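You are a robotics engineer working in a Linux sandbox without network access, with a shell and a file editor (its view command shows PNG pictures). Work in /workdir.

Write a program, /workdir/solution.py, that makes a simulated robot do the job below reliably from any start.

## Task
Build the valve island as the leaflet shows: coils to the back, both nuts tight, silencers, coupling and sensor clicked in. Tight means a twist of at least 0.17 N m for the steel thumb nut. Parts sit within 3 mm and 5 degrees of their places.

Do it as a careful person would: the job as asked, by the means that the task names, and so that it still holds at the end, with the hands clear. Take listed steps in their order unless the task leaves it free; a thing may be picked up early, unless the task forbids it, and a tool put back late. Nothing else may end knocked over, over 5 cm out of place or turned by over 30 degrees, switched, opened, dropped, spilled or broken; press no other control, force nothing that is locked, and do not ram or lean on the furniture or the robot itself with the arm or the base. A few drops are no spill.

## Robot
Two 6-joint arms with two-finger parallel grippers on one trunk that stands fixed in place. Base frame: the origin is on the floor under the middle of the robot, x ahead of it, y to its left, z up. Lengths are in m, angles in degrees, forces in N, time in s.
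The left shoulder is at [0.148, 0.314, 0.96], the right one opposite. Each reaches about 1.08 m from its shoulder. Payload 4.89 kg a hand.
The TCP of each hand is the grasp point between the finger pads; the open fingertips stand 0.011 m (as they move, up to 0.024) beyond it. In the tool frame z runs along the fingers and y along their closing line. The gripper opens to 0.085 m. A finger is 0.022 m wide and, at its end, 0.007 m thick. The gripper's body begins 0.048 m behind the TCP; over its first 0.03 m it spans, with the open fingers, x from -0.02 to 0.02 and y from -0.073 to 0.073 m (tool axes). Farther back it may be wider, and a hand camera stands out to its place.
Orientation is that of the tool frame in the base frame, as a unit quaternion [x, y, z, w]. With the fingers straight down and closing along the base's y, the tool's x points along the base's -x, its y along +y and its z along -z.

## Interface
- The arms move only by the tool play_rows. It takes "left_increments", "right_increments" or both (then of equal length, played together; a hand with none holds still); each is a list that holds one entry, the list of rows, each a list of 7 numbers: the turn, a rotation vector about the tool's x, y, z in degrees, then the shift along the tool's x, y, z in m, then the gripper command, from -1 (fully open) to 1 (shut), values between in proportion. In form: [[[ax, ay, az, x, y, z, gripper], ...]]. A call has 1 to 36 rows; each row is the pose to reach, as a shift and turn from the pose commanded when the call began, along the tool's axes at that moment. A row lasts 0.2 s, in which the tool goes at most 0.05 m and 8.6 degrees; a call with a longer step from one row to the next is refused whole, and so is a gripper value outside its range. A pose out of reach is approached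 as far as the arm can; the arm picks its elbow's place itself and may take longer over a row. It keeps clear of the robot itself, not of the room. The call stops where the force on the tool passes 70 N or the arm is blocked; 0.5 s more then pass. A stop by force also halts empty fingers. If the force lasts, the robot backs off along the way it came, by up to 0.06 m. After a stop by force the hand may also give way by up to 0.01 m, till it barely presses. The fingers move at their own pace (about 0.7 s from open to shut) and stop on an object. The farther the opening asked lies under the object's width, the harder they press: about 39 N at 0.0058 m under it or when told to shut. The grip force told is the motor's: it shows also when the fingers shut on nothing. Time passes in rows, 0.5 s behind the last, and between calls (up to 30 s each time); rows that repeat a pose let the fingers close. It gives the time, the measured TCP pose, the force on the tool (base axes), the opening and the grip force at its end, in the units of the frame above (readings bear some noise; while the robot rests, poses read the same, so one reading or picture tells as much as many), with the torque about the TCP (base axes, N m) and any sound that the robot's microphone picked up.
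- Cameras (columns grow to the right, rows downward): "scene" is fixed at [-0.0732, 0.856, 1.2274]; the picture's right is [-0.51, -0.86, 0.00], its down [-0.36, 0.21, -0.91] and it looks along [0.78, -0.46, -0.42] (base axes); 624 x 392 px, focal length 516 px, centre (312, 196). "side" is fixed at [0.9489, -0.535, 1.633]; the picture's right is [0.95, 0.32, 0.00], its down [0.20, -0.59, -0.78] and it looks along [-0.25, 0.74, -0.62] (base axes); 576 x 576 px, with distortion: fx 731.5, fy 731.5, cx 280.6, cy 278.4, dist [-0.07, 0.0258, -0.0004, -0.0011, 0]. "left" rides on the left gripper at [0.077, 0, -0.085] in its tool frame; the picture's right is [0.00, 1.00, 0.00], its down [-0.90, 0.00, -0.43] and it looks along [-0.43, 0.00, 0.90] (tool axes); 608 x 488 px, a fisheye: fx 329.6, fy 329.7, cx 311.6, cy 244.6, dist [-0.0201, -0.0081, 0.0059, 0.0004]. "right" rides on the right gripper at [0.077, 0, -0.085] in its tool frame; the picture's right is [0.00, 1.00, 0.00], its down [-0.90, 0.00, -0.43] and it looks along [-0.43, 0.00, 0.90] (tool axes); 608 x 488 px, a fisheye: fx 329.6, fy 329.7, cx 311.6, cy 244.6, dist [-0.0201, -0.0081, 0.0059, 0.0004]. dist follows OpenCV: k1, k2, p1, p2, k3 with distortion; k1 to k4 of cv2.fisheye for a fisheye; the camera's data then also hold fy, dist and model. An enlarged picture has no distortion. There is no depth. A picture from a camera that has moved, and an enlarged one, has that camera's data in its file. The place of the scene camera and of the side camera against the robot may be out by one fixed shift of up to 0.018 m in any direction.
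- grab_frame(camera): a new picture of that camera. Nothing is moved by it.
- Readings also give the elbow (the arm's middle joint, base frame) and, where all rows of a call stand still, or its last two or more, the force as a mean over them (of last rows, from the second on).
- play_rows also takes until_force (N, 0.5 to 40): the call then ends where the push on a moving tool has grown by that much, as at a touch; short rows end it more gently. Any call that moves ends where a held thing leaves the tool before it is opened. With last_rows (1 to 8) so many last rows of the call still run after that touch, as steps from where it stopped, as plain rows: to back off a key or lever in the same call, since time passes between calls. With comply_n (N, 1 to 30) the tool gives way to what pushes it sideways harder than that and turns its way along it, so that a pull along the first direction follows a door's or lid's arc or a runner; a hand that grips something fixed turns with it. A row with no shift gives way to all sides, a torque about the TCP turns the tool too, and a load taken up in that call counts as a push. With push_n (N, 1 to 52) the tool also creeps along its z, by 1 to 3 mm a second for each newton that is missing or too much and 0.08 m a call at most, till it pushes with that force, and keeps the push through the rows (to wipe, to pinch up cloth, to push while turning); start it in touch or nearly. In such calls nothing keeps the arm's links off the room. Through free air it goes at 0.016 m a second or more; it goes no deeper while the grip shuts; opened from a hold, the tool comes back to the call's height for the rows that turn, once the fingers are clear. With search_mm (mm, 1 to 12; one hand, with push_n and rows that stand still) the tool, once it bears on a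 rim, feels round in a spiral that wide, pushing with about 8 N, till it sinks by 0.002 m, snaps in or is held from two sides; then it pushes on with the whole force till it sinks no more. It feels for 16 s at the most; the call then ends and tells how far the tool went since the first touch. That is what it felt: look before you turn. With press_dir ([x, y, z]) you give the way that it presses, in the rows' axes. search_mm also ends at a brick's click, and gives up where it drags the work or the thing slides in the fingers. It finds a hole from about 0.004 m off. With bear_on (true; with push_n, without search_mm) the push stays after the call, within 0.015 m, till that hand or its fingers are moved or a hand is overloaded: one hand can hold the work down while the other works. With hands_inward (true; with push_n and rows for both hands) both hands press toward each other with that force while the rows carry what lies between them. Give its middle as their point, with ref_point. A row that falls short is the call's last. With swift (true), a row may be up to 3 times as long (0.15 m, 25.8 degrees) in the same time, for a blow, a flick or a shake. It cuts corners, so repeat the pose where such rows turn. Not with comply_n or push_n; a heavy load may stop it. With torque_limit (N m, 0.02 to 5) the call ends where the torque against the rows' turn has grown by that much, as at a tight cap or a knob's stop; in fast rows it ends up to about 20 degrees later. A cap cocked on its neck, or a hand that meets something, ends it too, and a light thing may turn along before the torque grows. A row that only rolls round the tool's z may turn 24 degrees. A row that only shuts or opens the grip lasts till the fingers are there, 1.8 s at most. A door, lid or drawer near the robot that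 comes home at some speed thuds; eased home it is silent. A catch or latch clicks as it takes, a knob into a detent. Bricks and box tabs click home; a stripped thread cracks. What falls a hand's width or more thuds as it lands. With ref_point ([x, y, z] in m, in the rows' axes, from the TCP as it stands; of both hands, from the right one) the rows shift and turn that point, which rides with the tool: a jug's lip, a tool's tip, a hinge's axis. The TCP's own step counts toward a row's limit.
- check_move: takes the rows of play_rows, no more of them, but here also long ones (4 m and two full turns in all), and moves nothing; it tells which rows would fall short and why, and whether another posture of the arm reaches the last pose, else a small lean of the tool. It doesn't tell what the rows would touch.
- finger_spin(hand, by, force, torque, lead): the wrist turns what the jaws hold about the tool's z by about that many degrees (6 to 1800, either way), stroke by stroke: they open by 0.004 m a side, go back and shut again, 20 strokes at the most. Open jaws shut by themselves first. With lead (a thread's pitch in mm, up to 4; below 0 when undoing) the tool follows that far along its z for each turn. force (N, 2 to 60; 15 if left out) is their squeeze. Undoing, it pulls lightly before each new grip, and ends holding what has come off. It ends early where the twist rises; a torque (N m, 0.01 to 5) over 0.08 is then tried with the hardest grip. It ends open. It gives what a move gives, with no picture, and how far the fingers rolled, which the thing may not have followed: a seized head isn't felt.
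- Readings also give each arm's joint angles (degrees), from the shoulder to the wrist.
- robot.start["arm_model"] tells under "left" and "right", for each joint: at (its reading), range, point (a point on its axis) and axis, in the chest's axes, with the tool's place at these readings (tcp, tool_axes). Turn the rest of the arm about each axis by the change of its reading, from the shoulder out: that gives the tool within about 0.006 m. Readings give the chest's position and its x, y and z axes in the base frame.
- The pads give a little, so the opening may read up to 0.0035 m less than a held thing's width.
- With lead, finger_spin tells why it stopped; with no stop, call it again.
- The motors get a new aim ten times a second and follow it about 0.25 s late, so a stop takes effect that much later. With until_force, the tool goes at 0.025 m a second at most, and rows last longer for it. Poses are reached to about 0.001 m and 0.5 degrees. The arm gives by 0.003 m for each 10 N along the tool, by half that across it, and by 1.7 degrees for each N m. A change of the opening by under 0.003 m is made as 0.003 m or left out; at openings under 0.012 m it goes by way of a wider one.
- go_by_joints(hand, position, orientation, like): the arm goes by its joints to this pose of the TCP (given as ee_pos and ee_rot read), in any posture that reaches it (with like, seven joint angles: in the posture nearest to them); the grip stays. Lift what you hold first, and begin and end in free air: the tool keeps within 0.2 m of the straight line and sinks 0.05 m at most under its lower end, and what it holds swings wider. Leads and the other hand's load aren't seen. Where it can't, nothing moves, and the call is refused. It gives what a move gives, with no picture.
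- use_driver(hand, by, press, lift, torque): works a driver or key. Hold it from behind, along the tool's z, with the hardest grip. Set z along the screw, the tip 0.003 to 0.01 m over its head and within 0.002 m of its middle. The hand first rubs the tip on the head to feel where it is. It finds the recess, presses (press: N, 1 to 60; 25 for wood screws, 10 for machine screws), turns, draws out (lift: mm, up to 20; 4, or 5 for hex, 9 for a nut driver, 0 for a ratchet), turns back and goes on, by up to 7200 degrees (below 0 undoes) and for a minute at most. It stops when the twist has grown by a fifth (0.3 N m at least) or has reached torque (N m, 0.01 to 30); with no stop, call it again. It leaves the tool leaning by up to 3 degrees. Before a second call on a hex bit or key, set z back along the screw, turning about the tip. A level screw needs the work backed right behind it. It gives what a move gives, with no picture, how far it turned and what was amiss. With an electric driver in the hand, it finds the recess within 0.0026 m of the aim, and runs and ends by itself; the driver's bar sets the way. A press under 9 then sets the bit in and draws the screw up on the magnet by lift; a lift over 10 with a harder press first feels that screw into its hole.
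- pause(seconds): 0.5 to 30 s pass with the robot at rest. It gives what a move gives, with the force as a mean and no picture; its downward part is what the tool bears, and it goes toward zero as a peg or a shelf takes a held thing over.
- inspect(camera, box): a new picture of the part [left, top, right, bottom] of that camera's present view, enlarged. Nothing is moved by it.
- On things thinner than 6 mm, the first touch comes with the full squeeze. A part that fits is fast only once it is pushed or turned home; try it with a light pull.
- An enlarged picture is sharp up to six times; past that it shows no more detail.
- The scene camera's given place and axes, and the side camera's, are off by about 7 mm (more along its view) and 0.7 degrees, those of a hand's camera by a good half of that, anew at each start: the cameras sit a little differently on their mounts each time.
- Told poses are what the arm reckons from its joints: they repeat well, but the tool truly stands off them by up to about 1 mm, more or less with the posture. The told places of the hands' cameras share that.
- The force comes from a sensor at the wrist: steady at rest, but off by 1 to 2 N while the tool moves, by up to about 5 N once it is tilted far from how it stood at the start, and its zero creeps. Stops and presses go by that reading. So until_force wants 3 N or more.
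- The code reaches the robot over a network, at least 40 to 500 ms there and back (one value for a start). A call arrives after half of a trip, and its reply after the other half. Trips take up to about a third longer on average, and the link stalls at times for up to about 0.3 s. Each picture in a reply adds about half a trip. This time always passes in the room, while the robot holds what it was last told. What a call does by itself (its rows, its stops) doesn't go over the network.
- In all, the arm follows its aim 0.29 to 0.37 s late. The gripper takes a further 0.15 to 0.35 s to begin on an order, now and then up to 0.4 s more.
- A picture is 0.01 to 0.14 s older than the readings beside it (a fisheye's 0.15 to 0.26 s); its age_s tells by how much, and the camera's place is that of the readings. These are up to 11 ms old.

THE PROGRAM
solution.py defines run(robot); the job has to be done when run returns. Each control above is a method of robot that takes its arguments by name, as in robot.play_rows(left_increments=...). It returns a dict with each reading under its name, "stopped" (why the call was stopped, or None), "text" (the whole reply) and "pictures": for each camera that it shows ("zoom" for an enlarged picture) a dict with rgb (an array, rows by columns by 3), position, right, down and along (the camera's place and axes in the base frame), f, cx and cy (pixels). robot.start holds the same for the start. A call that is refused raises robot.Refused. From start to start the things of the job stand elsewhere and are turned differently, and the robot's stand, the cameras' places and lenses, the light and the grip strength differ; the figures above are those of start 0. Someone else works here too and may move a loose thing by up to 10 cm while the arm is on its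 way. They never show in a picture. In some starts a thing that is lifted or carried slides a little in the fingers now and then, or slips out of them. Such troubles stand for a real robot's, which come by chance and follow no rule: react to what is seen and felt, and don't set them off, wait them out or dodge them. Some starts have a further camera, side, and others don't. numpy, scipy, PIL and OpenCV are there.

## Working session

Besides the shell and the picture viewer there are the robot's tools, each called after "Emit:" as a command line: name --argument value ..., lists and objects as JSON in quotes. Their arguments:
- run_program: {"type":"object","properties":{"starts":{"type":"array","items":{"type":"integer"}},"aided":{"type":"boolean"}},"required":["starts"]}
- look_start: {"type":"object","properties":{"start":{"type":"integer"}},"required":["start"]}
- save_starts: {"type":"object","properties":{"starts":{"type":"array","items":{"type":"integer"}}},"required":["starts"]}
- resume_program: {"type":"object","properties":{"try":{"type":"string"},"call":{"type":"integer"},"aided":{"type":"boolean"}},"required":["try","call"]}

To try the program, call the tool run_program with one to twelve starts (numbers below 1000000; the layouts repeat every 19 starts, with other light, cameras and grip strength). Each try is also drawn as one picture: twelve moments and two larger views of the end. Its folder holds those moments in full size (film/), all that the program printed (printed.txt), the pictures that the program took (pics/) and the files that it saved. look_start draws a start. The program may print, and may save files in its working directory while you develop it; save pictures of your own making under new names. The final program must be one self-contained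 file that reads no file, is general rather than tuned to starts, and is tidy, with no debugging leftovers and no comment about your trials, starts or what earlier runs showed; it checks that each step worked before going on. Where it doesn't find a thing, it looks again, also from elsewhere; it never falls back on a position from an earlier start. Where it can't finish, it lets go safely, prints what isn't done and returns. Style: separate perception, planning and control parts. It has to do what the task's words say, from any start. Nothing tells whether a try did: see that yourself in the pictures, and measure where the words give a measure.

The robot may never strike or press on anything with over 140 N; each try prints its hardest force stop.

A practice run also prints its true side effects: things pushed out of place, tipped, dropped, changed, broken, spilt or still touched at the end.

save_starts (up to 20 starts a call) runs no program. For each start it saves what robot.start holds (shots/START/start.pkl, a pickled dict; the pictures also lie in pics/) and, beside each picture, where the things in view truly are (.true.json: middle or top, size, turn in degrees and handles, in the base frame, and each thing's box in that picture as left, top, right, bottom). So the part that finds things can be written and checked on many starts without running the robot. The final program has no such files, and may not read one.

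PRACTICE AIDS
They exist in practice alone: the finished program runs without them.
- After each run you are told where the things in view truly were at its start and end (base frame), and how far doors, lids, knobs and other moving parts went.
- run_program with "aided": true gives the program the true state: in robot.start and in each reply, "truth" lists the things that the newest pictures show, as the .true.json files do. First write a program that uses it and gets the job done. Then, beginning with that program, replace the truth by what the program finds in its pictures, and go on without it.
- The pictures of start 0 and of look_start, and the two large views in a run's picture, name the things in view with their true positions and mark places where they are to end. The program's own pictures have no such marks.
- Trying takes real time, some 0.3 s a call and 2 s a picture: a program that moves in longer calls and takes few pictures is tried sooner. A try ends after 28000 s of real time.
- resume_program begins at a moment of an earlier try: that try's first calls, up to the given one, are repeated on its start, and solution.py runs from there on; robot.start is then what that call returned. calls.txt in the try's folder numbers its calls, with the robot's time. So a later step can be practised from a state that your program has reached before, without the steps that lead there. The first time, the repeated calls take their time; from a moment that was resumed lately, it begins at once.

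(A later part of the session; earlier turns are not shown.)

```bash
cd /workdir; cat src/c_view.py src/d_find.py
```

```text
# ======================================================================================
# Perception: pictures, and shapes fitted to them
# ======================================================================================

BENCH_COLOUR = np.array([85, 108, 96])

# The ranges of View.chroma that count as each colour.
COLOURS = {
    "black": ((-0.10, 0.15), (-0.10, 0.15), (-9, -0.30)),
    "pale": ((-0.06, 0.12), (-0.11, 0.05), (-0.45, 9)),
    "brass": ((-0.03, 0.35), (-1.10, -0.45), (-9, 9)),
    "yellow": ((0.05, 0.32), (-2.50, -0.70), (-9, 9)),
    "orange": ((0.40, 0.85), (-0.65, -0.26), (-9, 9)),
    "red": ((0.50, 2.00), (-0.18, 0.10), (-9, 9)),
    "green": ((-2.00, -0.42), (-1.00, -0.25), (-9, 9)),
    "blue": ((-1.00, -0.15), (0.30, 1.50), (-9, 9)),
}
LOOKALIKES = {"pale": "black", "brass": "yellow", "orange": "red", "red": "orange"}


class Camera:
    """Where a camera sits on its carrier, and its colour balance; both are refined during the job."""

    def __init__(self, mount):
        self.mount = mount
        self.gains = np.ones(3, np.float32)


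def told_camera_pose(picture):
    axes = np.column_stack([picture["right"], picture["down"], picture["along"]])
    return frame(picture["position"], Rotation.from_matrix(axes).as_matrix())


def sample(image, uv):
    """The image's values at pixel places of any shape; zero outside."""
    flat = uv.reshape(-1, 2).astype(np.float32)
    grid = np.pad(flat, ((0, -len(flat) % 1024 + 1024), (0, 0))).reshape(-1, 1024, 2)
    values = cv2.remap(image, grid, None, cv2.INTER_LINEAR, borderMode=cv2.BORDER_CONSTANT)
    return values.reshape(-1, *image.shape[2:])[:len(flat)].reshape(*uv.shape[:-1], *image.shape[2:])


def ramp(x, zero, one):
    return np.clip((x - zero) / (one - zero), 0, 1)


class View:
    """One picture, taken by a camera whose carrier (the tool, or the room) had the given pose."""

    def __init__(self, picture, camera, carrier, opening=None):
        self.picture, self.camera, self.carrier, self.opening = picture, camera, carrier, opening
        self.rgb = np.asarray(picture["rgb"])
        self.f = picture["f"]
        self._maps = {}

    @property
    def pose(self):
        return self.carrier @ self.camera.mount

    @property
    def eye(self):
        return self.pose[:3, 3]

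    @property
    def hand(self):
        return hand_shape(round(self.opening / MM), with_camera=False)

    def pixels(self, local):
        """Pixel places of points given in the camera's frame."""
        flat = local[..., :2] / np.maximum(local[..., 2:], 1e-4)
        if self.picture.get("model") == "fisheye":
            radius = np.maximum(np.linalg.norm(flat, axis=-1, keepdims=True), 1e-9)
            theta = np.arctan(radius)
            flat = flat / radius * theta * (1 + sum(k * theta ** (2 * i + 2) for i, k in enumerate(self.picture["dist"])))
        return flat * self.f + [self.picture["cx"], self.picture["cy"]]

    def project(self, points):
        return self.pixels(carry(inverse(self.pose), points))

    def scale(self, point):
        """Pixels to the metre at that point."""
        return self.f / np.linalg.norm(point - self.eye)

    def shows(self, point):
        """Whether the point is in the picture and not behind the hand."""
        return carry(inverse(self.pose), point)[2] > 0.02 and sample(self.clear, self.project(point[None]))[0] > 0.5

    def silhouette(self, solids, pose):
        mask = np.zeros(self.rgb.shape[:2], np.uint8)
        to_camera = inverse(self.pose) @ pose
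        for solid in solids:
            local = carry(to_camera, solid.wire)
            local = local[local[:, 2] > 0.15 * np.linalg.norm(local, axis=1)]
            if len(local) > 2:
                cv2.fillConvexPoly(mask, cv2.convexHull(self.pixels(local).round().astype(np.int32)), 1)
        return mask

    @cached_property
    def inside(self):
        mask = np.zeros(self.rgb.shape[:2], np.float32)
        mask[4:-4, 4:-4] = ndimage.maximum_filter(self.rgb.max(2), 5)[4:-4, 4:-4] > 0
        return ndimage.minimum_filter(mask, 5)

    @cached_property
    def clear(self):
        """One where the picture shows the room and not the hand itself."""
        if self.opening is None:
            return self.inside
        hand = self.silhouette(self.hand.solids, self.carrier)
        return self.inside * (1 - ndimage.maximum_filter(hand, 1 + 2 * round(self.f * 0.02)))

    @cached_property
    def tones(self):
        return cv2.GaussianBlur(np.log(self.rgb.astype(np.float32) + 25), (0, 0), 0.9)

    def directions(self, level):
        """Edge directions (as doubled angles, of length one on a clear edge) of the picture shrunk by 2 ** level."""
        if level not in self._maps:
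            small = self.tones
            for _ in range(level):
                small = cv2.pyrDown(small)
            small = cv2.GaussianBlur(small, (0, 0), 0.6)
            gx, gy = (cv2.Sobel(small, cv2.CV_32F, *order) / 2.6 for order in ((1, 0), (0, 1)))
            xx, yy, xy = (gx * gx).sum(2), (gy * gy).sum(2), (gx * gy).sum(2)
            self._maps[level] = np.dstack([xx - yy, 2 * xy]) / (xx + yy + 0.2 ** 2)[..., None]
        return self._maps[level]

    def likeness(self, name):
        """How much each pixel looks like the named colour, from zero to one."""
        if name not in self._maps:
            limits = zip(self.chroma, COLOURS[name], (0.07, 0.07, 0.2))
            self._maps[name] = np.min([ramp(np.minimum(x - low, high - x), -soft, 0) for x, (low, high), soft in limits],
                                      0).astype(np.float32)
        return self._maps[name]

    def forget_colours(self):
        self._maps.clear()
        self.__dict__.pop("chroma", None)

    @cached_property
    def chroma(self):
        """Logarithms of red over green and of blue over green, and of the brightness against the bench's."""
        balanced = cv2.GaussianBlur(self.rgb.astype(np.float32), (0, 0), 1.0) * self.camera.gains
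        r, g, b = logs = np.moveaxis(np.log(balanced + 8), 2, 0)
        return r - g, b - g, logs.max(0) - np.log(BENCH_COLOUR[1] + 8)

    def edge_offsets(self, uv, normals, reach):
        """How far along each normal the nearest clear edge lies (pixels), and how clear it is."""
        steps = np.arange(-reach - 1, reach + 2)
        along = normals[:, ::-1] * [1, -1]
        profile = sum(sample(self.tones, (uv + k * along)[:, None] + steps[:, None] * normals[:, None])
                      for k in (-1.5, 0, 1.5)) / 3
        slope = np.linalg.norm(profile[:, 2:] - profile[:, :-2], axis=2)
        peaks = (slope[:, 1:-1] >= slope[:, 2:]) & (slope[:, 1:-1] > slope[:, :-2])
        merit = peaks * slope[:, 1:-1] / (slope[:, 1:-1] + 0.25) * np.exp(-(steps[2:-2] / reach) ** 2)
        best, rows = merit.argmax(1), np.arange(len(uv))
        before, peak, after = (slope[rows, best + k] for k in range(3))
        between = 0.5 * (before - after) / np.minimum(before - 2 * peak + after, -1e-6)
        clearness = ramp(peak, 0.03, 0.12) * (merit.max(1) > 0)
        return steps[2:-2][best] + np.clip(between, -0.5, 0.5), clearness


def uncovered(view, shape, pose, points, covers):
    """Which of the shape's points are not hidden by any of the covers, which are pairs of shape and pose."""
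    keep = np.ones(len(points), bool)
    sight = np.linspace(carry(pose, shape.centre), view.eye, 40)
    for cover, cover_pose in covers:
        back = inverse(cover_pose)
        if np.linalg.norm(carry(back, sight) - cover.centre, axis=1).min() < cover.radius + shape.radius + 5 * MM:
            keep &= ~cover.hides(carry(back @ pose, points), carry(back, view.eye))
    return keep


def outline(view, shape, pose, covers=()):
    """The shape's edges as the view should show them: points in the shape's frame, pixels, normals, lengths."""
    edges = shape.edges(carry(inverse(pose), view.eye))
    keep = uncovered(view, shape, pose, edges[0], covers)
    points, tangents, lengths = (column[keep] for column in edges)
    uv = view.project(carry(pose, points))
    along = (view.project(carry(pose, points + tangents * 1e-4)) - uv) / 1e-4
    return points, uv, unit(along)[:, ::-1] * [1, -1], lengths * np.linalg.norm(along, axis=1)


@dataclass
class EdgeMatch:
    """Points of a shape and the picture edges that were found for them."""
    view: View
    points: np.ndarray
    normals: np.ndarray
    found: np.ndarray
    weights: np.ndarray
    expected: float

    def misses(self, pose):
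        return np.sum((self.view.project(carry(pose, self.points)) - self.found) * self.normals, 1)


def match_edges(view, shape, pose, reach, covers=(), held=False):
    """Looks for the shape's edges within reach (metres) of where they should be, but not behind the covers."""
    points, uv, normals, lengths = outline(view, shape, pose, covers)
    keep = sample(view.inside if held else view.clear, uv) > 0.99
    scale = view.scale(carry(pose, shape.centre))
    offsets, clearness = view.edge_offsets(uv[keep], normals[keep], max(3, round(reach * scale)))
    shares = np.minimum(lengths[keep] / scale / shape.step, 1)
    return EdgeMatch(view, points[keep], normals[keep], uv[keep] + offsets[:, None] * normals[keep],
                     clearness * shares, shares.sum())


@dataclass
class Fit:
    pose: np.ndarray
    support: float      # the share of the expected edges that the pictures show there
    colour: float       # the share of the expected colours that they show there
    seen: float         # how many times over all the pictures together had it in view

    @property
    def rating(self):
        return self.support * min(1.0, 0.1 + 1.2 * self.colour) * min(1.0, self.seen / 0.8)


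def refine(shape, pose, views, spread, reaches=(3 * MM, 2 * MM, MM, 0.5 * MM), prior=None, axes=None, **options):
    """Moves the shape onto the pictures' edges.

    spread tells how far it may leave the prior pose: along the three axes (MM) and about them (degrees).
    """
    prior = pose if prior is None else prior
    pivot = frame(carry(prior, shape.centre), None if axes is None else axes[:3, :3])
    relative = inverse(pivot) @ prior
    sigma = np.asarray(spread, float) * ([MM] * 3 + [DEG] * 3)
    start = inverse(pivot) @ pose @ inverse(relative)
    state = np.r_[start[:3, 3], rotvec(start)]

    def posed(six):
        return pivot @ twist(six) @ relative

    for reach in np.repeat(reaches, 2):
        matches = [match_edges(view, shape, posed(state), reach, **options) for view in views]
        scales = np.concatenate([np.full(len(m.points), m.view.scale(pivot[:3, 3])) for m in matches])
        weights = np.concatenate([m.weights for m in matches])

        def misses(six):
            return np.concatenate([m.misses(posed(six)) for m in matches])

        miss = misses(state)
        slopes = np.stack([(misses(state + step) - miss) / 1e-5 for step in np.eye(6) * 1e-5], 1)
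        noise = np.hypot(0.7, 0.2 * MM * scales)
        change = np.zeros(6)
        for width in (1.0, 0.6, 0.4, 0.3):
            w = weights / noise ** 2 / (1 + ((miss + slopes @ change) / np.maximum(width * reach * scales, 0.8)) ** 2) ** 2
            change = np.linalg.solve(slopes.T * w @ slopes / 4 + np.diag(sigma ** -2),
                                     -slopes.T * w @ miss / 4 - state / sigma ** 2)
        state = state + change
    close = np.abs(miss + slopes @ change) < np.maximum(1.0, 0.45 * MM * scales)
    expected = sum(m.expected for m in matches)
    colour = share_of(colour_scores(view, shape, posed(state), np.zeros((1, 3)), **options) for view in views)
    whole = np.mean([np.minimum(shape.edges(carry(inverse(pose), view.eye))[2] / shape.step, 1).sum() for view in views])
    return Fit(posed(state), (weights * close).sum() / max(expected, 1), colour[0], expected / whole)


def edge_scores(view, shape, pose, shifts, blur, covers=(), held=False):
    """For each shift of the shape: the length (metres) of its edges that agree with the picture's, and that in view."""
    to_camera, scale = inverse(view.pose), view.scale(carry(pose, shape.centre))
    points, _, normals, lengths = outline(view, shape, pose, covers)
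    uv = view.pixels(carry(to_camera @ pose, points) + (shifts @ to_camera[:3, :3].T)[:, None])
    level = int(np.clip(np.round(np.log2(blur * scale / 1.3)), 0, 4))
    doubled = np.c_[normals[:, 0] ** 2 - normals[:, 1] ** 2, 2 * normals[:, 0] * normals[:, 1]]
    weights = sample(view.inside if held else view.clear, uv) * lengths / scale
    agreement = np.sum(sample(view.directions(level), uv / 2 ** level) * doubled, 2)
    return np.array([(weights * agreement).sum(1), weights.sum(1)])


def colour_scores(view, shape, pose, shifts, covers=(), held=False):
    """For each shift of the shape: the area of its coloured faces that shows their colour, and that in view."""
    to_camera = inverse(view.pose)
    faces = shape.faces(carry(inverse(pose), view.eye))
    keep = uncovered(view, shape, pose, faces[0], covers)
    points, areas, names = (column[keep] for column in faces)
    uv = view.pixels(carry(to_camera @ pose, points) + (shifts @ to_camera[:3, :3].T)[:, None])
    weights = sample(view.inside if held else view.clear, uv) * areas
    agreement = np.zeros_like(weights)
    for name in set(names):
        agreement[:, names == name] = sample(view.likeness(name), uv[:, names == name])
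    return np.array([(weights * agreement).sum(1), weights.sum(1)])


def share_of(scores):
    agreeing, seen = sum(scores)
    return agreeing / np.maximum(seen, 0.6 * seen.max() + 1e-12)


def best_shift(shape, pose, views, shifts, blur, **options):
    """The merit and the pose of the shift at which edges and colours agree best with the pictures."""
    edge = share_of(edge_scores(view, shape, pose, shifts, blur, **options) for view in views)
    merit = edge + 0.7 * share_of(colour_scores(view, shape, pose, shifts, **options) for view in views)
    return merit.max(), shifted(pose, shifts[merit.argmax()])
# ======================================================================================
# Perception: the manifold, the camera's mount and the loose parts
# ======================================================================================

def manifold_guesses(views, bench_height, count=2):
    """Rough poses of the manifold, best first: a bright plate of its size with darker ground all round."""
    cell, cells = 5 * MM, 300
    offsets = (np.arange(cells) - cells / 2) * cell
    grid = np.stack([*np.meshgrid(offsets, offsets), np.zeros((cells, cells))], -1)
    middle = frame([0.6, 0.2, bench_height - BENCH * MM])
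    flats, hits, guesses = [], [], []
    for view in views:
        uv = view.project(carry(middle, grid))
        seen, tone = sample(view.clear, uv), sample(view.tones[..., 0], uv)
        flats.append(np.dstack([seen, seen * tone, seen * tone ** 2]))
    for yaw in range(0, 180, 3):
        spin = cv2.getRotationMatrix2D((cells / 2, cells / 2), yaw, 1)
        merit = sum(plate_merit(cv2.warpAffine(flat, spin, (cells, cells))) for flat in flats)
        hits.append((merit.max(), middle @ turn("z", yaw) @ frame(grid[np.unravel_index(merit.argmax(), merit.shape)])))
    for _, pose in sorted(hits, key=lambda hit: -hit[0]):
        if len(guesses) < count and all(gap(pose, other)[0] > 0.12 for other in guesses):
            guesses.append(pose if pose[:2, 1] @ pose[:2, 3] > 0 else pose @ turn("z", 180))
    return guesses


def plate_merit(flat):
    """Rates each cell of a top view (seen, tone, squared tone) as the middle of the manifold."""
    def patch(size, shift=(0, 0)):
        sums = np.roll(cv2.blur(flat, size), shift, (1, 0))
        seen = np.maximum(sums[..., 0], 1e-3)
        return sums[..., 1] / seen, sums[..., 2] / seen, seen

    top, square, seen = patch((61, 13))
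    sides = [patch((61, 3), (0, s * 11)) for s in (-1, 1)] + [patch((4, 13), (s * 36, 0)) for s in (-1, 1)]
    contrast = np.min([np.where(part > 0.3, top - tone, 9) for tone, _, part in sides], 0)
    uneven = np.sqrt(np.maximum(square - top ** 2, 0))
    return np.clip(contrast - uneven, 0, 0.6) * seen * (seen > 0.5) * np.mean([side[2] for side in sides], 0)


def square_grid(half, step):
    offsets = np.arange(-round(half / step), round(half / step) + 1) * step
    return np.array([(x, y, 0) for x in offsets for y in offsets])


def lock_on_manifold(view, guess, reach):
    """The manifold as this one picture shows it, from a guess that may be off by reach (metres)."""
    shifts = square_grid(reach, 2.5 * MM)
    middle, towards = guess[:3, 3], view.eye - guess[:3, 3]
    hits = []
    for nearer in np.arange(-reach, reach + MM, 8 * MM):
        for yaw in np.arange(-2, 3) * reach / (15 * MM):
            pose = frame(middle + unit(towards) * nearer, guess[:3, :3]) @ turn("z", yaw)
            merit = edge_scores(view, MANIFOLD, pose, shifts, 2.5 * MM)[0]
            hits.append((merit.max(), shifted(pose, shifts[merit.argmax()])))
    best = sorted(hits, key=lambda hit: -hit[0])[:3]
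    fits = [refine(MANIFOLD, pose, [view], (30, 30, 30, 1.5, 1.5, 5), (5 * MM, 3 * MM, 2 * MM, MM)) for _, pose in best]
    return max(fits, key=lambda fit: fit.support)


def manifold_nearby(view, manifold, covers=()):
    """The manifold as a close picture shows it, with the small errors of the arm's posture and of the camera."""
    shifts = square_grid(2.5 * MM, 0.5 * MM)
    merit = share_of([edge_scores(view, MANIFOLD, manifold, shifts, 0.7 * MM, covers)])
    start = shifted(manifold, shifts[np.argmax(merit - 0.03 * np.sum(shifts ** 2, 1) / MM ** 2)])
    return refine(MANIFOLD, start, [view], (0.7, 0.7, 0.4, 0.1, 0.1, 0.2), (MM, 0.7 * MM, 0.5 * MM), manifold, covers=covers)


def calibrate(camera, views, poses):
    """Finds the camera's true mount, and returns the one manifold pose that agrees with all the views."""
    manifold = frame(np.mean([pose[:3, 3] for pose in poses], 0)) @ turn("z", heading(poses[0]))
    for _ in range(2):
        matches = [match_edges(view, MANIFOLD, pose, 1.5 * MM) for view, pose in zip(views, poses)]
        mount, start = camera.mount, manifold

        def misses(x):
            camera.mount = mount @ twist(x[:6])
            pose = start @ twist(np.r_[x[6:9], 0, 0, x[9]])
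            return np.concatenate([m.misses(pose) * m.weights for m in matches] + [x[:6] * 50])

        x = least_squares(misses, np.zeros(10), x_scale=1e-3).x
        x = least_squares(misses, x, x_scale=1e-3, loss="cauchy", f_scale=0.5).x
        misses(x)
        manifold = start @ twist(np.r_[x[6:9], 0, 0, x[9]])
        poses = [manifold] * len(views)
    return manifold


def balance_colours(camera, views, manifold):
    """Sets the camera's gains so that the bench has its known colour."""
    points = carry(manifold, square_grid(0.2, 0.01) * [1.7, 1, 1] + [0, 0, BENCH * MM])
    pixels = [sample(view.rgb, uv)[sample(view.clear, uv) > 0.99] for view in views for uv in [view.project(points)]]
    camera.gains = (BENCH_COLOUR / np.median(np.vstack(pixels), 0)).astype(np.float32)
    for view in views:
        view.forget_colours()


def find_leaflet(views, manifold):
    """The leaflet stands behind the manifold and faces the robot."""
    shifts = np.array([(x, y, 0) for x in range(-180, 181, 5) for y in range(-70, 71, 5)]) * MM @ manifold[:3, :3].T
    hits = []
    for yaw in (-4, 0, 4):
        guess = manifold @ at_mm(0, 160, BENCH) @ turn("z", yaw) @ turn("x", -LEAFLET_LEAN)
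        merit = sum(edge_scores(view, LEAFLET, guess, shifts, 5 * MM)[0] for view in views)
        merit *= share_of(colour_scores(view, LEAFLET, guess, shifts) for view in views)
        hits.append((merit.max(), shifted(guess, shifts[merit.argmax()])))
    _, pose = max(hits, key=lambda hit: hit[0])
    return refine(LEAFLET, pose, views, (20, 20, 1, 0.5, 0.2, 5), (10 * MM, 6 * MM, 3 * MM, 2 * MM), axes=manifold)


class TopView:
    """Several pictures seen as maps of level planes, on a grid in the manifold's frame."""

    CELL = 2.5 * MM

    def __init__(self, views, manifold, bounds):
        self.views, self.manifold = views, manifold
        x0, x1, y0, y1 = np.array(bounds) * MM
        self.grid = np.dstack(np.meshgrid(np.arange(x0, x1, self.CELL), np.arange(y0, y1, self.CELL), 0.0))
        self._pixels = {}

    def colour_maps(self, colour, heights, known):
        """How much each cell shows the colour at each height, leaving out known things of that colour."""
        layers, worktop, alike = [], box(*WORKTOP, BENCH - 1, BENCH), {colour, LOOKALIKES.get(colour, colour)}
        for view in self.views:
            seen = view.clear * (view.silhouette([worktop], self.manifold) if colour == "pale" else 1)
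            for shape, pose in known:
                mask = view.silhouette([s for s in shape.solids if alike & {s.top, s.side}], pose)
                seen *= 1 - cv2.dilate(mask, np.ones((3, 3)))
            layers.append(np.dstack([seen * view.likeness(colour), seen]))
        for height in heights:
            if height not in self._pixels:
                points = carry(self.manifold, self.grid + UP * height).astype(np.float32)
                self._pixels[height] = [view.project(points).astype(np.float32) for view in self.views]
            total = sum(sample(layer, uv) for layer, uv in zip(layers, self._pixels[height]))
            yield total[..., 0] / np.maximum(total[..., 1], 0.8)

    def patches(self, colour, size, heights, known, count):
        """Frames on the likeliest patches of that colour and size."""
        yaws = np.arange(0, 180, 7 * MM / size.max() / DEG) if np.ptp(size) > 4 * MM else [0]
        offsets = square_grid(np.linalg.norm(size) / 2 + 8 * MM, self.CELL)
        kernels = []
        for yaw in yaws:
            beyond = (np.abs(offsets @ turn("z", yaw)[:3, :2]) - size / 2).max(1).reshape(round(len(offsets) ** 0.5), -1).T
            inner, ring = beyond < -MM, (beyond > 2 * MM) & (beyond < 8 * MM)
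            kernels.append((inner / inner.sum() - 0.6 * ring / ring.sum()).astype(np.float32))
        hits = []
        for height, layer in zip(heights, self.colour_maps(colour, heights, known)):
            merits = np.array([cv2.filter2D(layer, -1, kernel, borderType=cv2.BORDER_CONSTANT) for kernel in kernels])
            merit = merits.max(0)
            for row, column in np.argwhere((merit > 0.12) & (merit == cv2.dilate(merit, np.ones((7, 7))))):
                yaw = yaws[merits[:, row, column].argmax()]
                hits.append((merit[row, column], self.manifold @ frame(self.grid[row, column] + UP * height) @ turn("z", yaw)))
        found = []
        for _, pose in sorted(hits, key=lambda hit: -hit[0]):
            if len(found) < count and all(np.linalg.norm((pose - other)[:2, 3]) > 14 * MM for other in found):
                found.append(pose)
        return found


def is_level(pose):
    return np.abs(pose[2, :3]).max() > np.cos(2 * DEG)


def fit_part(kind, guesses, views, covers, reach=12 * MM):
    """The best fit of a part near any of the guessed poses."""
    centre = carry(guesses[0], kind.shape.centre)
    views = [view for view in views if any(view.shows(p) for p in [centre, *carry(guesses[0], kind.shape.ends)])]
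    views = sorted(views, key=lambda view: -view.scale(centre) * view.shows(centre))[:4]
    if not views:
        return Fit(guesses[0], 0, 0, 0)
    step = reach / 4
    shifts = np.vstack([square_grid(reach, step) + UP * level * step for level in (-4, -2, 0, 2, 4)])
    hits = [best_shift(kind.shape, guess, views, shifts, step, covers=covers) for guess in guesses]
    reaches, fits = (max(1.5 * step, 3 * MM), 2 * MM, MM, 0.5 * MM), []
    for _, pose in sorted(hits, key=lambda hit: -hit[0])[:3]:
        fit = refine(kind.shape, pose, views, (6, 6, 6, 0.3, 0.3, 10), reaches, covers=covers)
        tilted = refine(kind.shape, fit.pose, views, (6, 6, 6, 10, 10, 10), reaches, covers=covers)
        fits.append(fit if is_level(fit.pose) and fit.rating > tilted.rating - 0.05 else tilted)
        if fits[-1].rating > 0.8 and len(fits) > 1:
            break
    return max(fits, key=lambda fit: fit.rating)


def fit_held(kind, expected, view):
    """The part in the hand: where it is expected, unless it has plainly slid or turned between the pads."""
    tool = view.carrier
    options = dict(covers=[(view.hand, tool)], held=True)

    def best(reach, step, tilts, spread):
        shifts = square_grid(reach, step)[:, [0, 2, 1]] @ tool[:3, :3].T
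        hits = [best_shift(kind.shape, tool @ turn("y", tilt) @ inverse(tool) @ expected, [view], shifts, step, **options)
                for tilt in tilts]
        return [refine(kind.shape, pose, [view], spread, (1.2 * step, 0.7 * MM, 0.5 * MM), axes=tool,
                       prior=expected if reach < 3 * MM else None, **options)
                for _, pose in sorted(hits, key=lambda hit: -hit[0])[:3]]

    still = max(best(2 * MM, 0.5 * MM, (-2, 0, 2), (1, 0.7, 0.7, 1, 1.5, 1)), key=lambda fit: fit.rating)
    slid = max(best(14 * MM, MM, range(-30, 31, 3), (3, 0.7, 3, 1, 5, 1)), key=lambda fit: fit.rating)
    return slid if slid.rating > still.rating + 0.06 else still


def with_hexagon(kind, pose, views, covers):
    """The pose of a fitting, turned about its axis as its hexagon is."""
    def merit(turned):
        return share_of(edge_scores(view, kind.detailed, turned, np.zeros((1, 3)), 0.3 * MM, covers) for view in views)[0]

    return max((pose @ turn("z", angle) for angle in range(-30, 30, 2)), key=merit)


def lies_well(shape, pose, manifold, known):
    """Whether a thing can lie there: on the bench or on something known, and not inside it."""
    points = carry(pose, shape.skin)
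    x, y, _ = carry(inverse(manifold) @ pose, shape.centre) / MM
    above_bench = points[:, 2].min() - manifold[2, 3] - BENCH * MM
    nearest = min(above_bench, *(other.distance(carry(inverse(place), points)).min() for other, place in known))
    return WORKTOP[0] < x < WORKTOP[1] and WORKTOP[2] < y < WORKTOP[3] and abs(nearest) < 5 * MM


def search(kind, rests, top, floors, known, count):
    """Fits of parts of one kind in the top view, best first. floors are the heights (MM) that they may lie at."""
    fits = []
    for rest in rests:
        middle, size = kind.patch(rest)
        heights = [round(floor + middle[2] / MM) // 4 * 4 * MM for floor in floors]
        for patch in top.patches(kind.colour, size, heights, known, count + 2):
            guesses = [patch @ spin @ frame(-middle) @ rest for spin in kind.doubts(rest)]
            fits.append(fit_part(kind, guesses, top.views, known))
    found = []
    for fit in sorted(fits, key=lambda fit: -fit.rating):
        centres = [carry(other.pose, kind.shape.centre) for other in found]
        is_new = all(np.linalg.norm(carry(fit.pose, kind.shape.centre) - centre) > 14 * MM for centre in centres)
        if is_new and lies_well(kind.shape, fit.pose, top.manifold, known):
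            found.append(fit)
    return found
```

```bash
cd /workdir; cat src/e_scene.py src/f_reach.py src/g_plan.py
```

```text
@dataclass(eq=False)
class Place:
    """Where a part belongs, in the manifold's frame."""
    name: str
    kind: Kind
    pose: np.ndarray
    entry: float        # how far (MM) above that it first meets its pins, stud or port
    slack: float = 2.5  # how far (MM) above that it may come to bear when it is lowered


@dataclass(eq=False)
class Part:
    kind: Kind
    pose: np.ndarray = None         # None while it is lost or in the hand
    place: Place = None             # set once it is built in
    last_seen: np.ndarray = None
    set_aside: bool = False
    gap: float = 0.0                # how far it stands above its seat

    def lose(self):
        if self.pose is not None:
            self.pose, self.last_seen = None, carry(self.pose, self.kind.shape.centre)


class Scene:
    """What is known about the bench."""

    def __init__(self, manifold, leaflet):
        self.manifold, self.leaflet = manifold, leaflet
        self.parts = [Part(kind) for kind in KINDS for _ in range(kind.count)]

    def things(self, without=None):
        """Pairs of shape and pose."""
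        parts = [(p.kind.shape, p.pose) for p in self.parts if p.pose is not None and p is not without]
        return [(MANIFOLD, self.manifold), (FIXTURES, self.manifold), (LEAFLET, self.leaflet), *parts]

    def lost(self, kind):
        return [part for part in self.parts if part.kind is kind and part.pose is None]

    def loose(self, kind):
        return [part for part in self.parts if part.kind is kind and part.pose is not None and not part.place]

    def search(self, views, bounds=WORKTOP, floors=(BENCH, BENCH + 12), least=0.45):
        """Looks in the views for the lost parts: standing upright first, then lying in any way."""
        top = TopView(views, self.manifold, bounds)
        for upright in (True, False):
            for kind in KINDS:
                rests, lost = kind.rests[:1] if upright else kind.rests, self.lost(kind)
                for part, fit in zip(lost, search(kind, rests, top, floors, self.things(), len(lost)) if lost else ()):
                    if fit.rating > (least + 0.07 if upright else least):
                        part.pose = kind.righted(fit.pose)
                    dbg("search", kind.name, upright, f"{fit.rating:.2f}", desc(inverse(self.manifold) @ fit.pose)) if fit.rating < 0.6 or len(floors) > 2 else None

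    def recheck(self, view):
        """Gives up the loose parts that the view should show plainly but does not."""
        for part in self.parts:
            if part.pose is not None and not part.place and view.shows(carry(part.pose, part.kind.shape.centre)):
                fit = fit_part(part.kind, [part.pose], [view], self.things(part), reach=4 * MM)
                if fit.seen > 0.7 and fit.rating < 0.3:
                    dbg("recheck lost", part.kind.name, fit.rating)
                    part.lose()

    def measure(self, part, views):
        """The fit of a part in close views. If it is a poor one, the part may lie another way up."""
        kind, others = part.kind, self.things(part)
        fits = [fit_part(kind, [part.pose], views, others, reach=6 * MM)]
        if fits[0].rating < 0.7:
            placed = carry(inverse(self.manifold) @ part.pose, kind.shape.corners) / MM
            (x0, y0, floor), (x1, y1, _) = placed.min(0) - [30, 30, 0], placed.max(0) + 30
            fits += search(kind, kind.rests, TopView(views, self.manifold, (x0, x1, y0, y1)), [floor], others, 1)
        fit = max(fits, key=lambda fit: fit.rating)
        fit.pose = kind.righted(with_hexagon(kind, fit.pose, views, others) if kind.detailed else fit.pose)
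        return fit

    def measure_placed(self, part, view):
        """The fit of a part that its pins, stud or port keep from going sideways."""
        others, shifts = self.things(part), np.outer(np.arange(-2, 16, 0.5), UP * MM)
        _, start = best_shift(part.kind.shape, part.pose, [view], shifts, 0.7 * MM, covers=others)
        return refine(part.kind.shape, start, [view], (0.4, 0.4, 3, 3, 3, 1), (1.5 * MM, MM, 0.5 * MM), covers=others)


def leaflet_steps():
    """The places in the order of the leaflet."""
    def port(name, kind):
        return Place(name, kind, at_mm(*PORTS[name][:2], -STEM) @ turn("z", 30), STEM, 6)

    return [*(Place(f"gasket {i + 1}", GASKETS, at_mm(x), PIN_TOP) for i, x in enumerate(STATIONS)),
            *(Place(kind.name, kind, at_mm(x, 0, 4), PIN_TOP - 4) for kind, x in zip(VALVES, STATIONS)),
            port("back silencer", SILENCERS), port("front silencer", SILENCERS),
            port("sensor", SENSORS), port("coupling", COUPLINGS),
            Place("hold-down bar", BARS, at_mm(0, 0, 38), STUD_TOP - 38),
            *(Place(f"{side} nut", NUTS, at_mm(x, 0, 48), STUD_TOP - 48, 9) for side, x in zip(("left", "right"), STUDS))]
# ======================================================================================
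# Planning: reach and clearance
# ======================================================================================

def swing(axis, a, b):
    """The angle (degrees) from a to b about the axis."""
    return np.arctan2(axis @ np.cross(a, b), a @ b - (a @ axis) * (b @ axis)) / DEG


def wrapped(degrees):
    return (degrees + 180) % 360 - 180


@dataclass
class Posture:
    roll: float         # the last joint's reading
    bend: float         # the elbow's angle away from the stretched arm
    links: np.ndarray   # points along the wrist and forearm


class Reach:
    """Inverse kinematics of one arm, for the posture family it starts in (elbow up)."""

    LINK_RADIUS = 0.06

    def __init__(self, model, chest):
        self.points = carry(chest, model["point"])
        self.axes = unit(np.array(model["axis"]) @ chest[:3, :3].T)
        tcp, tool_axes = carry(chest, model["tcp"]), np.array(model["tool_axes"]) @ chest[:3, :3].T
        base, shoulder, _, elbow, wrist, hinge, _ = self.points
        across = self.axes[1]
        self.tool_length = (tcp - hinge) @ tool_axes[2]
        centre = tcp - self.tool_length * tool_axes[2]
        self.sideways = (centre - base) @ across
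        self.wrist_sideways = (wrist - centre) @ across
        self.wrist_length = (centre - wrist) @ unit(np.cross(across, -tool_axes[2]))
        self.upper, self.fore = (np.linalg.norm(np.cross(b - a, across)) for a, b in ((shoulder, elbow), (elbow, wrist)))
        self.roll_sense = np.sign(self.axes[6] @ tool_axes[2])
        self.roll_zero = model["at"][6] - self.roll_sense * swing(tool_axes[2], np.cross(across, -tool_axes[2]), tool_axes[0])
        self.roll_limit = min(np.abs(model["range"][6])) - 6

    def posture(self, pose):
        base, along = self.points[0], pose[:3, 2]
        centre = pose[:3, 3] - self.tool_length * along
        out = (centre - base) * [1, 1, 0]
        bearing = np.arctan2(out[1], out[0]) - np.arcsin(np.clip(self.sideways / np.linalg.norm(out), -1, 1))
        forward, across = np.array([np.cos(bearing), np.sin(bearing), 0]), np.array([-np.sin(bearing), np.cos(bearing), 0])
        hinge = unit(np.cross(across, -along))
        corner = centre - self.wrist_length * hinge
        span = np.array([(corner - base) @ forward, corner[2] - base[2]])
        cosine = (span @ span - self.upper ** 2 - self.fore ** 2) / (2 * self.upper * self.fore)
        bend = np.arccos(np.clip(cosine, -1, 1))
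        rise = np.arctan2(span[1], span[0]) + np.arctan2(self.fore * np.sin(bend), self.upper + self.fore * np.cos(bend))
        elbow = base + self.upper * (np.cos(rise) * forward + np.sin(rise) * UP)
        wrist = corner + self.wrist_sideways * across
        links = [centre + 0.05 * along, centre - 0.02 * along, corner, (corner + wrist) / 2,
                 *np.linspace(wrist, elbow, 6)]
        roll = wrapped(self.roll_zero + self.roll_sense * swing(along, hinge, pose[:3, 0]))
        return Posture(roll, bend / DEG, np.array(links))

    def allows(self, pose):
        posture = self.posture(pose)
        return 15 < posture.bend < 158 and abs(posture.roll) < self.roll_limit

    def between(self, a, b, share):
        """A pose on the straight way from a to b; the last joint turns the way that keeps it in its range."""
        first, last = self.posture(a).roll, self.posture(b).roll
        lean = np.cross(a[:3, 2], b[:3, 2])
        lean = unit(lean) * np.arctan2(np.linalg.norm(lean), a[:3, 2] @ b[:3, 2])
        pose = frame(a[:3, 3] + (b[:3, 3] - a[:3, 3]) * share, cv2.Rodrigues(lean * share)[0] @ a[:3, :3])
        return pose @ turn("z", self.roll_sense * (first + (last - first) * share - self.posture(pose).roll))


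def tool_axes(facing, lean=0.0):
    """Fingers down with the camera looking towards the compass direction; lean tips the fingers that way."""
    return turn("z", facing) @ turn("y", 180 - lean)


def looking_at(point, distance, facing, lean, mount):
    """The tool pose that puts the point in the middle of the hand camera's picture."""
    axes = tool_axes(facing, lean)
    return shifted(axes, point - carry(axes @ mount, [0, 0, distance]))
class Obstacles:
    """Everything on the bench but one part, for clearance checks."""

    def __init__(self, scene, reach, without=None, filled=()):
        """filled are places to be taken as if their parts were already there."""
        self.reach, self.manifold = reach, scene.manifold
        self.to_bench = inverse(scene.manifold)
        things = [(shape, self.to_bench @ pose) for shape, pose in scene.things(without)]
        things += [(SURROUNDINGS, np.eye(4)), *((place.kind.shape, place.pose) for place in filled)]
        self.solids = [(solid, inverse(pose)) for shape, pose in things for solid in shape.solids]
        corners = [carry(pose, solid.corners) for shape, pose in things for solid in shape.solids]
        self.low, self.high = np.array([c.min(0) for c in corners]), np.array([c.max(0) for c in corners])

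    def distance(self, pose, points, limit):
        """The least distance, up to the limit, between anything and the points carried by the pose."""
        points = carry(self.to_bench @ pose, points)
        close = ((self.low - limit < points.max(0)) & (self.high + limit > points.min(0))).all(1)
        for i in np.flatnonzero(close):
            near = points[((points > self.low[i] - limit) & (points < self.high[i] + limit)).all(1)]
            if len(near):
                solid, back = self.solids[i]
                limit = min(limit, solid.distance(carry(back, near)).min())
                if limit < 0:
                    break
        return limit

    def height(self, pose, points):
        return carry(self.to_bench @ pose, points)[:, 2].min() - BENCH * MM

    def arm_fits(self, tool):
        """Whether the arm reaches the pose with its wrist and forearm clear."""
        room, links = self.reach.LINK_RADIUS + 10 * MM, self.reach.posture(tool).links
        return self.reach.allows(tool) and min(self.height(np.eye(4), links), self.distance(np.eye(4), links, room)) >= room

    def room(self, tool, points, limit):
        return min(self.height(tool, points), self.distance(tool, points, limit)) if self.arm_fits(tool) else -1

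    def is_free(self, a, b, points, margin):
        distance, angle = gap(a, b)
        angle = max(angle, abs(self.reach.posture(a).roll - self.reach.posture(b).roll))
        shares = np.linspace(0, 1, 2 + int(distance / 0.012 + angle / 6))
        return all(self.room(self.reach.between(a, b, share), points, margin) >= margin for share in shares)

    def route(self, start, goal, points, margin=12 * MM):
        """Waypoints for the tool with the points that it carries: straight, or up, across and down."""
        ends = [self.room(pose, points, margin) for pose in (start, goal)]
        if min(ends) > 0 and self.is_free(start, goal, points, max(min(ends) - MM, 0.8 * min(ends))):
            return [goal]
        for rise in np.arange(0, 0.32, 0.02):
            level = max(start[2, 3], goal[2, 3]) + rise
            tops = [self.raised(pose, level) for pose in (start, goal)]
            for way in (tops, [tops[0], *map(self.drawn_forward, tops), tops[1]]):
                if all(self.is_free(a, b, points, margin) for a, b in zip(way, way[1:])):
                    return [b for a, b in zip([start] + way, way) if gap(a, b) > (MM, 0)] + [goal]
        raise Trouble("there is no free way for the hand")

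    def raised(self, pose, level):
        """The pose at that height, drawn towards the shoulder as far as the arm's reach demands."""
        pose = shifted(pose, UP * (level - pose[2, 3]))
        inward = unit((self.reach.points[0] - pose[:3, 3]) * [1, 1, 0])
        return next((near for step in np.arange(0, 0.1, 0.01) if self.reach.allows(near := shifted(pose, inward * step))), pose)

    def drawn_forward(self, pose):
        behind = max(0.0, (self.to_bench @ pose)[1, 3] - 0.02)
        return shifted(pose, -behind * self.manifold[:3, 1])

    def way_out(self, tool, points):
        """Where to take the hand from close quarters: straight up, or back along its fingers."""
        def least_room(goal):
            return min(self.room(blend(tool, goal, share), points, 3 * MM) for share in (0.15, 0.3, 0.6, 1))

        return max((self.raised(tool, tool[2, 3] + HOVER), backed(tool, HOVER)), key=least_room)

    def viewpoints(self, point, distance, count, mount, points):
        """Tool poses with room for the hand, from which the camera sees the point from very different sides."""
        poses = [looking_at(point, distance + more, heading(self.manifold, 1) + facing, lean, mount)
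                 for more in (0, 0.06) for lean in (-20, 0, 15, 35) for facing in range(-180, 180, 45)]
        poses = [pose for pose in poses if self.room(pose, points, 15 * MM) >= 15 * MM and self.height(pose, points) > HOVER]
        sights = np.array([unit((pose @ mount)[:3, 3] - point) for pose in poses]).reshape(-1, 3)
        chosen = []
        for _ in range(min(count, len(poses))):
            apart = np.min([np.linalg.norm(sights - sights[i], axis=1) for i in chosen], 0) if chosen else 0
            chosen.append(np.argmax(apart + 2 * sights[:, 2]))
        return sorted((poses[i] for i in chosen), key=lambda pose: self.reach.posture(pose).roll)

    def side_view(self, hover, points):
        """A pose beside the hover, from which the camera sees the same spot from another direction."""
        steps = ((-95, 0, -15), (0, 70, -15), (0, -70, -15), (-70, 50, -40), (-70, -50, -40), (60, 0, -30), (0, 0, -60))
        poses = (hover @ at_mm(*step) for step in steps)
        return next((p for p in poses if self.room(p, points, 15 * MM) >= 15 * MM and self.height(p, points) > 0.06), hover)

    def resting_places(self, kind, rest, near):
        """Poses for a part that is set down: roomy, well within reach, and away from the island and the bench's edge."""
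        spots = [(x, y, BENCH) for x in range(WORKTOP[0], WORKTOP[1], 20) for y in range(WORKTOP[2], 100, 20)]
        spots += [np.add(RACK, (x, y, 0)) for x in range(-40, 41, 20) for y in (-8, 0, 8) if kind is BARS]
        probes, rated = kind.shape.skin[::len(kind.shape.skin) // 60], []
        for spot in spots:
            base = at_mm(*spot)
            if self.reach.posture(shifted(tool_axes(0), (self.manifold @ base)[:3, 3])).bend < 50:
                continue
            for yaw in (0,) if spot[2] > BENCH or kind.shape.is_round else (0, 45, 90, 135):
                local = base @ turn("z", yaw) @ rest
                points = carry(local, probes)
                room = self.distance(self.manifold @ at_mm(z=10) @ local, probes, 45 * MM)
                inside = (points[:, 1].min() - WORKTOP[2] * MM, WORKTOP[1] * MM - points[:, 0].max())
                if room > 9.5 * MM and min(inside) > 45 * MM and ISLAND.distance(points).min() > 70 * MM:
                    rated.append((room - 0.05 * np.linalg.norm(carry(self.manifold, base[:3, 3]) - near), self.manifold @ local))
        found = []
        for _, pose in sorted(rated, key=lambda entry: -entry[0]):
            if len(found) < 4 and all(gap(pose, other)[0] > 0.04 for other in found):
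                found.append(pose)
        spins = range(0, 360, 45 if kind.shape.is_round else 180)
        return [frame(pose[:3, 3]) @ turn("z", spin) @ frame(-pose[:3, 3]) @ pose for pose in found for spin in spins]


# ======================================================================================
# Planning: grasps
# ======================================================================================

PAD_WIDTH, PAD_LENGTH, PAD_THICKNESS = 22 * MM, 37 * MM, 7 * MM
FLOOR_GAP = 0.7 * MM
HOVER = 70 * MM
RELEASE_GAP = 3.5 * MM
ASIDE_COST = 9
CROWDED_COST = 3.5


@dataclass
class Grasp:
    tool: np.ndarray    # the tool's pose in the part's frame
    width: float
    cost: float


@dataclass
class Plan:
    tool: np.ndarray    # where the hand takes hold
    grasp: Grasp
    opening: float      # of the fingers on the way in
    goal: np.ndarray    # where the part is taken
    cost: float
    final: bool = True  # False if it is only set down there, to be taken anew


def grasps(kind, pose, goal, lean_limit):
    """The ways to hold a part that suit both the way it lies and the way it is to lie."""
    downs = [-pose[2, :3], -goal[2, :3]]
    floors = [(kind.shape.corners @ down).max() for down in downs]
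    for way in kind.pinches:
        level = [down - (down @ way.across) * way.across for down in downs]
        if min(np.linalg.norm(down) for down in level) < 0.6:
            continue
        to_pick = swing(way.across, level[1], level[0])
        for angle in {*range(-50, 51, 10), -45, 45, round(to_pick), round(to_pick / 2)}:
            along = cv2.Rodrigues(way.across * angle * DEG)[0] @ unit(level[1])
            pick_lean, put_lean = (angle_between(along, down) for down in downs)
            if pick_lean <= 56 and put_lean <= lean_limit:
                cost = way.cost + (pick_lean / 30) ** 2 + (put_lean / 20) ** 2
                for across in (way.across, -way.across):
                    axes = np.column_stack([np.cross(across, along), across, along])
                    yield from pad_places(kind, way, axes, zip(downs, floors), cost)


def pad_places(kind, way, axes, floors, cost):
    """Grasps with the given tool axes, with the pads at various places on the part's faces."""
    face, floors = way.face @ axes, [(down @ axes, floor) for down, floor in floors]
    middle, reach = face.mean(0), np.abs(face[:, 0] - face[:, 0].mean()).max()
    whole = min(len(face), np.sum((np.abs(face[:, 0] - middle[0]) < PAD_WIDTH / 2) & (face[:, 2] < face[:, 2].min() + kind.depth * MM)) + 1)
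    for aside in np.arange(-24, 25, 4) * MM:
        if abs(aside) > max(reach - 6 * MM, 0):
            continue
        x = middle[0] + aside + kind.offset * MM
        within = face[np.abs(face[:, 0] - x) < PAD_WIDTH / 2 - MM]
        if not len(within):
            continue
        corner = np.array([PAD_WIDTH / 2, way.width / 2 + PAD_THICKNESS])
        deepest = min(within[:, 2].min() + kind.depth * MM,
                      *((floor - FLOOR_GAP - down[:2] @ (x, middle[1]) - np.abs(down[:2]) @ corner) / down[2]
                        for down, floor in floors))
        for tip in deepest - np.array([0, 1, 3, 6, 9]) * MM:
            held = within[within[:, 2] < tip]
            if len(held) > 0.3 * whole and tip - held[:, 2].min() > 2.5 * MM:
                lever = np.linalg.norm(held.mean(0)[0] - middle[0] - kind.offset * MM)
                price = cost + 3 * max(0.0, 1 - len(held) / whole) + (lever / 0.016) ** 2 + abs(aside) / 0.016
                yield Grasp(frame(axes @ [x, middle[1], tip - fingertip(way.width)], axes), way.width, price)


def backed(tool, distance):
    return tool @ frame([0, 0, -distance])


def loosened(width):
    return min(FULL_OPENING, width + 2 * RELEASE_GAP)


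def hand_cost(obstacles, tool, opening, lenient=False):
    """How awkward it is to bring the hand to that pose along its fingers; infinite if it cannot get there."""
    tool = shifted(tool, UP * 2 * MM * lenient)
    hand, ample = hand_shape(round(opening / MM)), 6 * MM
    if not (obstacles.arm_fits(tool) and obstacles.arm_fits(backed(tool, HOVER))) or obstacles.height(tool, hand.corners) < 0:
        return np.inf
    if obstacles.distance(tool, hand.skin, MM) < 0.2 * MM or obstacles.height(tool, HAND_CAMERA.corners) < 15 * MM:
        return np.inf
    room = obstacles.distance(shifted(tool, UP * (ample - FLOOR_GAP)), hand.skin, ample)
    for distance in (15 * MM, 35 * MM, HOVER):
        room = room if room < MM else min(room, obstacles.distance(backed(tool, distance), hand.skin[::3], ample))
    if room < MM:
        return np.inf
    posture = obstacles.reach.posture(tool)
    return 0.2 * ((ample - room) / MM) ** 2 + 0.4 * (posture.roll / 150) ** 2 + max(0.0, 30 - posture.bend) / 15


def plan_move(kind, pose, goals, lean_limit, obstacles, tool_now):
    """The best way to take a part from where it lies to any of the goals, which all lie the same way up."""
    best = None
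    for grasp in sorted(grasps(kind, pose, goals[0], lean_limit), key=lambda grasp: grasp.cost):
        bound = best.cost if best else np.inf
        if grasp.cost >= bound:
            break
        tool = pose @ grasp.tool
        cost = grasp.cost + 0.5 * gap(tool_now, tool)[1] / 180
        choices = [(hand_cost(obstacles, tool, opening) + penalty, opening) for spare, penalty in ((12, 0), (7, 0.7))
                   for opening in [min(FULL_OPENING, grasp.width + spare * MM)]]
        pick_cost, opening = min(choices)
        for goal in goals if cost + pick_cost < bound else ():
            total = cost + pick_cost + hand_cost(obstacles, goal @ grasp.tool, loosened(grasp.width))
            if total < bound:
                best, bound = Plan(tool, grasp, opening, goal, total), total
    return best


def plan_direct(part, place, obstacles, tool_now):
    goals = [obstacles.manifold @ place.pose @ twin for twin in part.kind.symmetries if twin[2, 2] > 0]
    return plan_move(part.kind, part.pose, goals, part.kind.lean, obstacles, tool_now)


def canted(kind, pose, angle):
    """The part rolled up on one of its long lower edges, as pads that come down askew will hold it."""
    centre, axis = carry(pose, kind.shape.centre), pose[:3, :3] @ unit(np.ptp(kind.shape.ends, axis=0))
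    rolled = frame(centre) @ twist(np.r_[0, 0, 0, axis * angle * DEG]) @ frame(-centre) @ pose
    lowest = [carry(p, kind.shape.corners)[:, 2].min() for p in (pose, rolled)]
    return shifted(rolled, UP * (lowest[0] - lowest[1]))


def plan_aside(part, obstacles, tool_now):
    """Plans to set the part down in an open spot, as nearly upright as one grasp can turn it."""
    kind = part.kind
    for rest in sorted(kind.rests, key=lambda rest: -rest[2, 2]):
        if rest[2, 2] < part.pose[2, 2] - 0.3:
            break
        goals, plans = obstacles.resting_places(kind, rest, part.pose[:3, 3]), []
        for angle in (0, 7, -7, 12, -12) if goals and kind is BARS else (0,) if goals else ():
            plan = plan_move(kind, canted(kind, part.pose, angle), goals, 56, obstacles, tool_now)
            if plan:
                plan.final, plan.cost = False, plan.cost + ASIDE_COST + abs(angle) / 6
                plans.append(plan)
                if plan.cost < ASIDE_COST + 2:
                    break
        if plans:
            return min(plans, key=lambda plan: plan.cost)
    return None


def plan_part(part, place, obstacles, tool_now):
    """Plans to take the part to its place; or aside, if it has no place yet or cannot get there in one grasp."""
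    plan = plan_direct(part, place, obstacles, tool_now) if place else None
    if not plan or plan.cost > ASIDE_COST + 1 and not part.set_aside:
        plan = min(filter(None, (plan, plan_aside(part, obstacles, tool_now))), key=lambda plan: plan.cost, default=None)
    if not plan:
        raise Trouble(f"the hand cannot get at the {part.kind.name}")
    return plan


def crowded_parts(scene, reach, steps, tool_now):
    """The loose parts that would be hard to get at once the steps before theirs are done."""
    for part in scene.parts:
        turn_of_part = max(i for i, place in enumerate(steps) if place.kind is part.kind)
        if part.pose is None or part.place or ISLAND.distance(carry(inverse(scene.manifold) @ part.pose, part.kind.shape.skin)).min() > 0.09:
            continue
        plan = plan_direct(part, steps[turn_of_part], Obstacles(scene, reach, part, steps[:turn_of_part]), tool_now)
        if not plan or plan.cost > CROWDED_COST:
            yield part


def easiest(parts, place, scene, reach, tool_now):
    """Of several like parts, the one that goes to the place most easily."""
    def cost(part):
        plan = plan_direct(part, place, Obstacles(scene, reach, part), tool_now)
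        return plan.cost if plan else np.inf

    return min(parts, key=cost) if len(parts) > 1 else parts[0]


def plan_touch(point, obstacles, tool_now):
    """The tool pose in which the shut fingers stand upright on the point."""
    tools = [shifted(tool_axes(facing), point + UP * fingertip(0)) for facing in range(0, 360, 15)]
    return min(tools, key=lambda tool: hand_cost(obstacles, tool, 0) + gap(tool_now, tool)[1] / 180)


def plan_rest(kind, in_hand, width, obstacles, tool_now):
    """A pose in an open spot in which the part can be set down just as it lies in the hand."""
    for rest in sorted(kind.rests, key=lambda rest: (rest @ inverse(in_hand))[2, 2]):
        for goal in obstacles.resting_places(kind, rest, tool_now[:3, 3]):
            if hand_cost(obstacles, goal @ inverse(in_hand), loosened(width), lenient=True) < np.inf:
                return goal
    raise Trouble(f"there is no spot to set the {kind.name} down")
```

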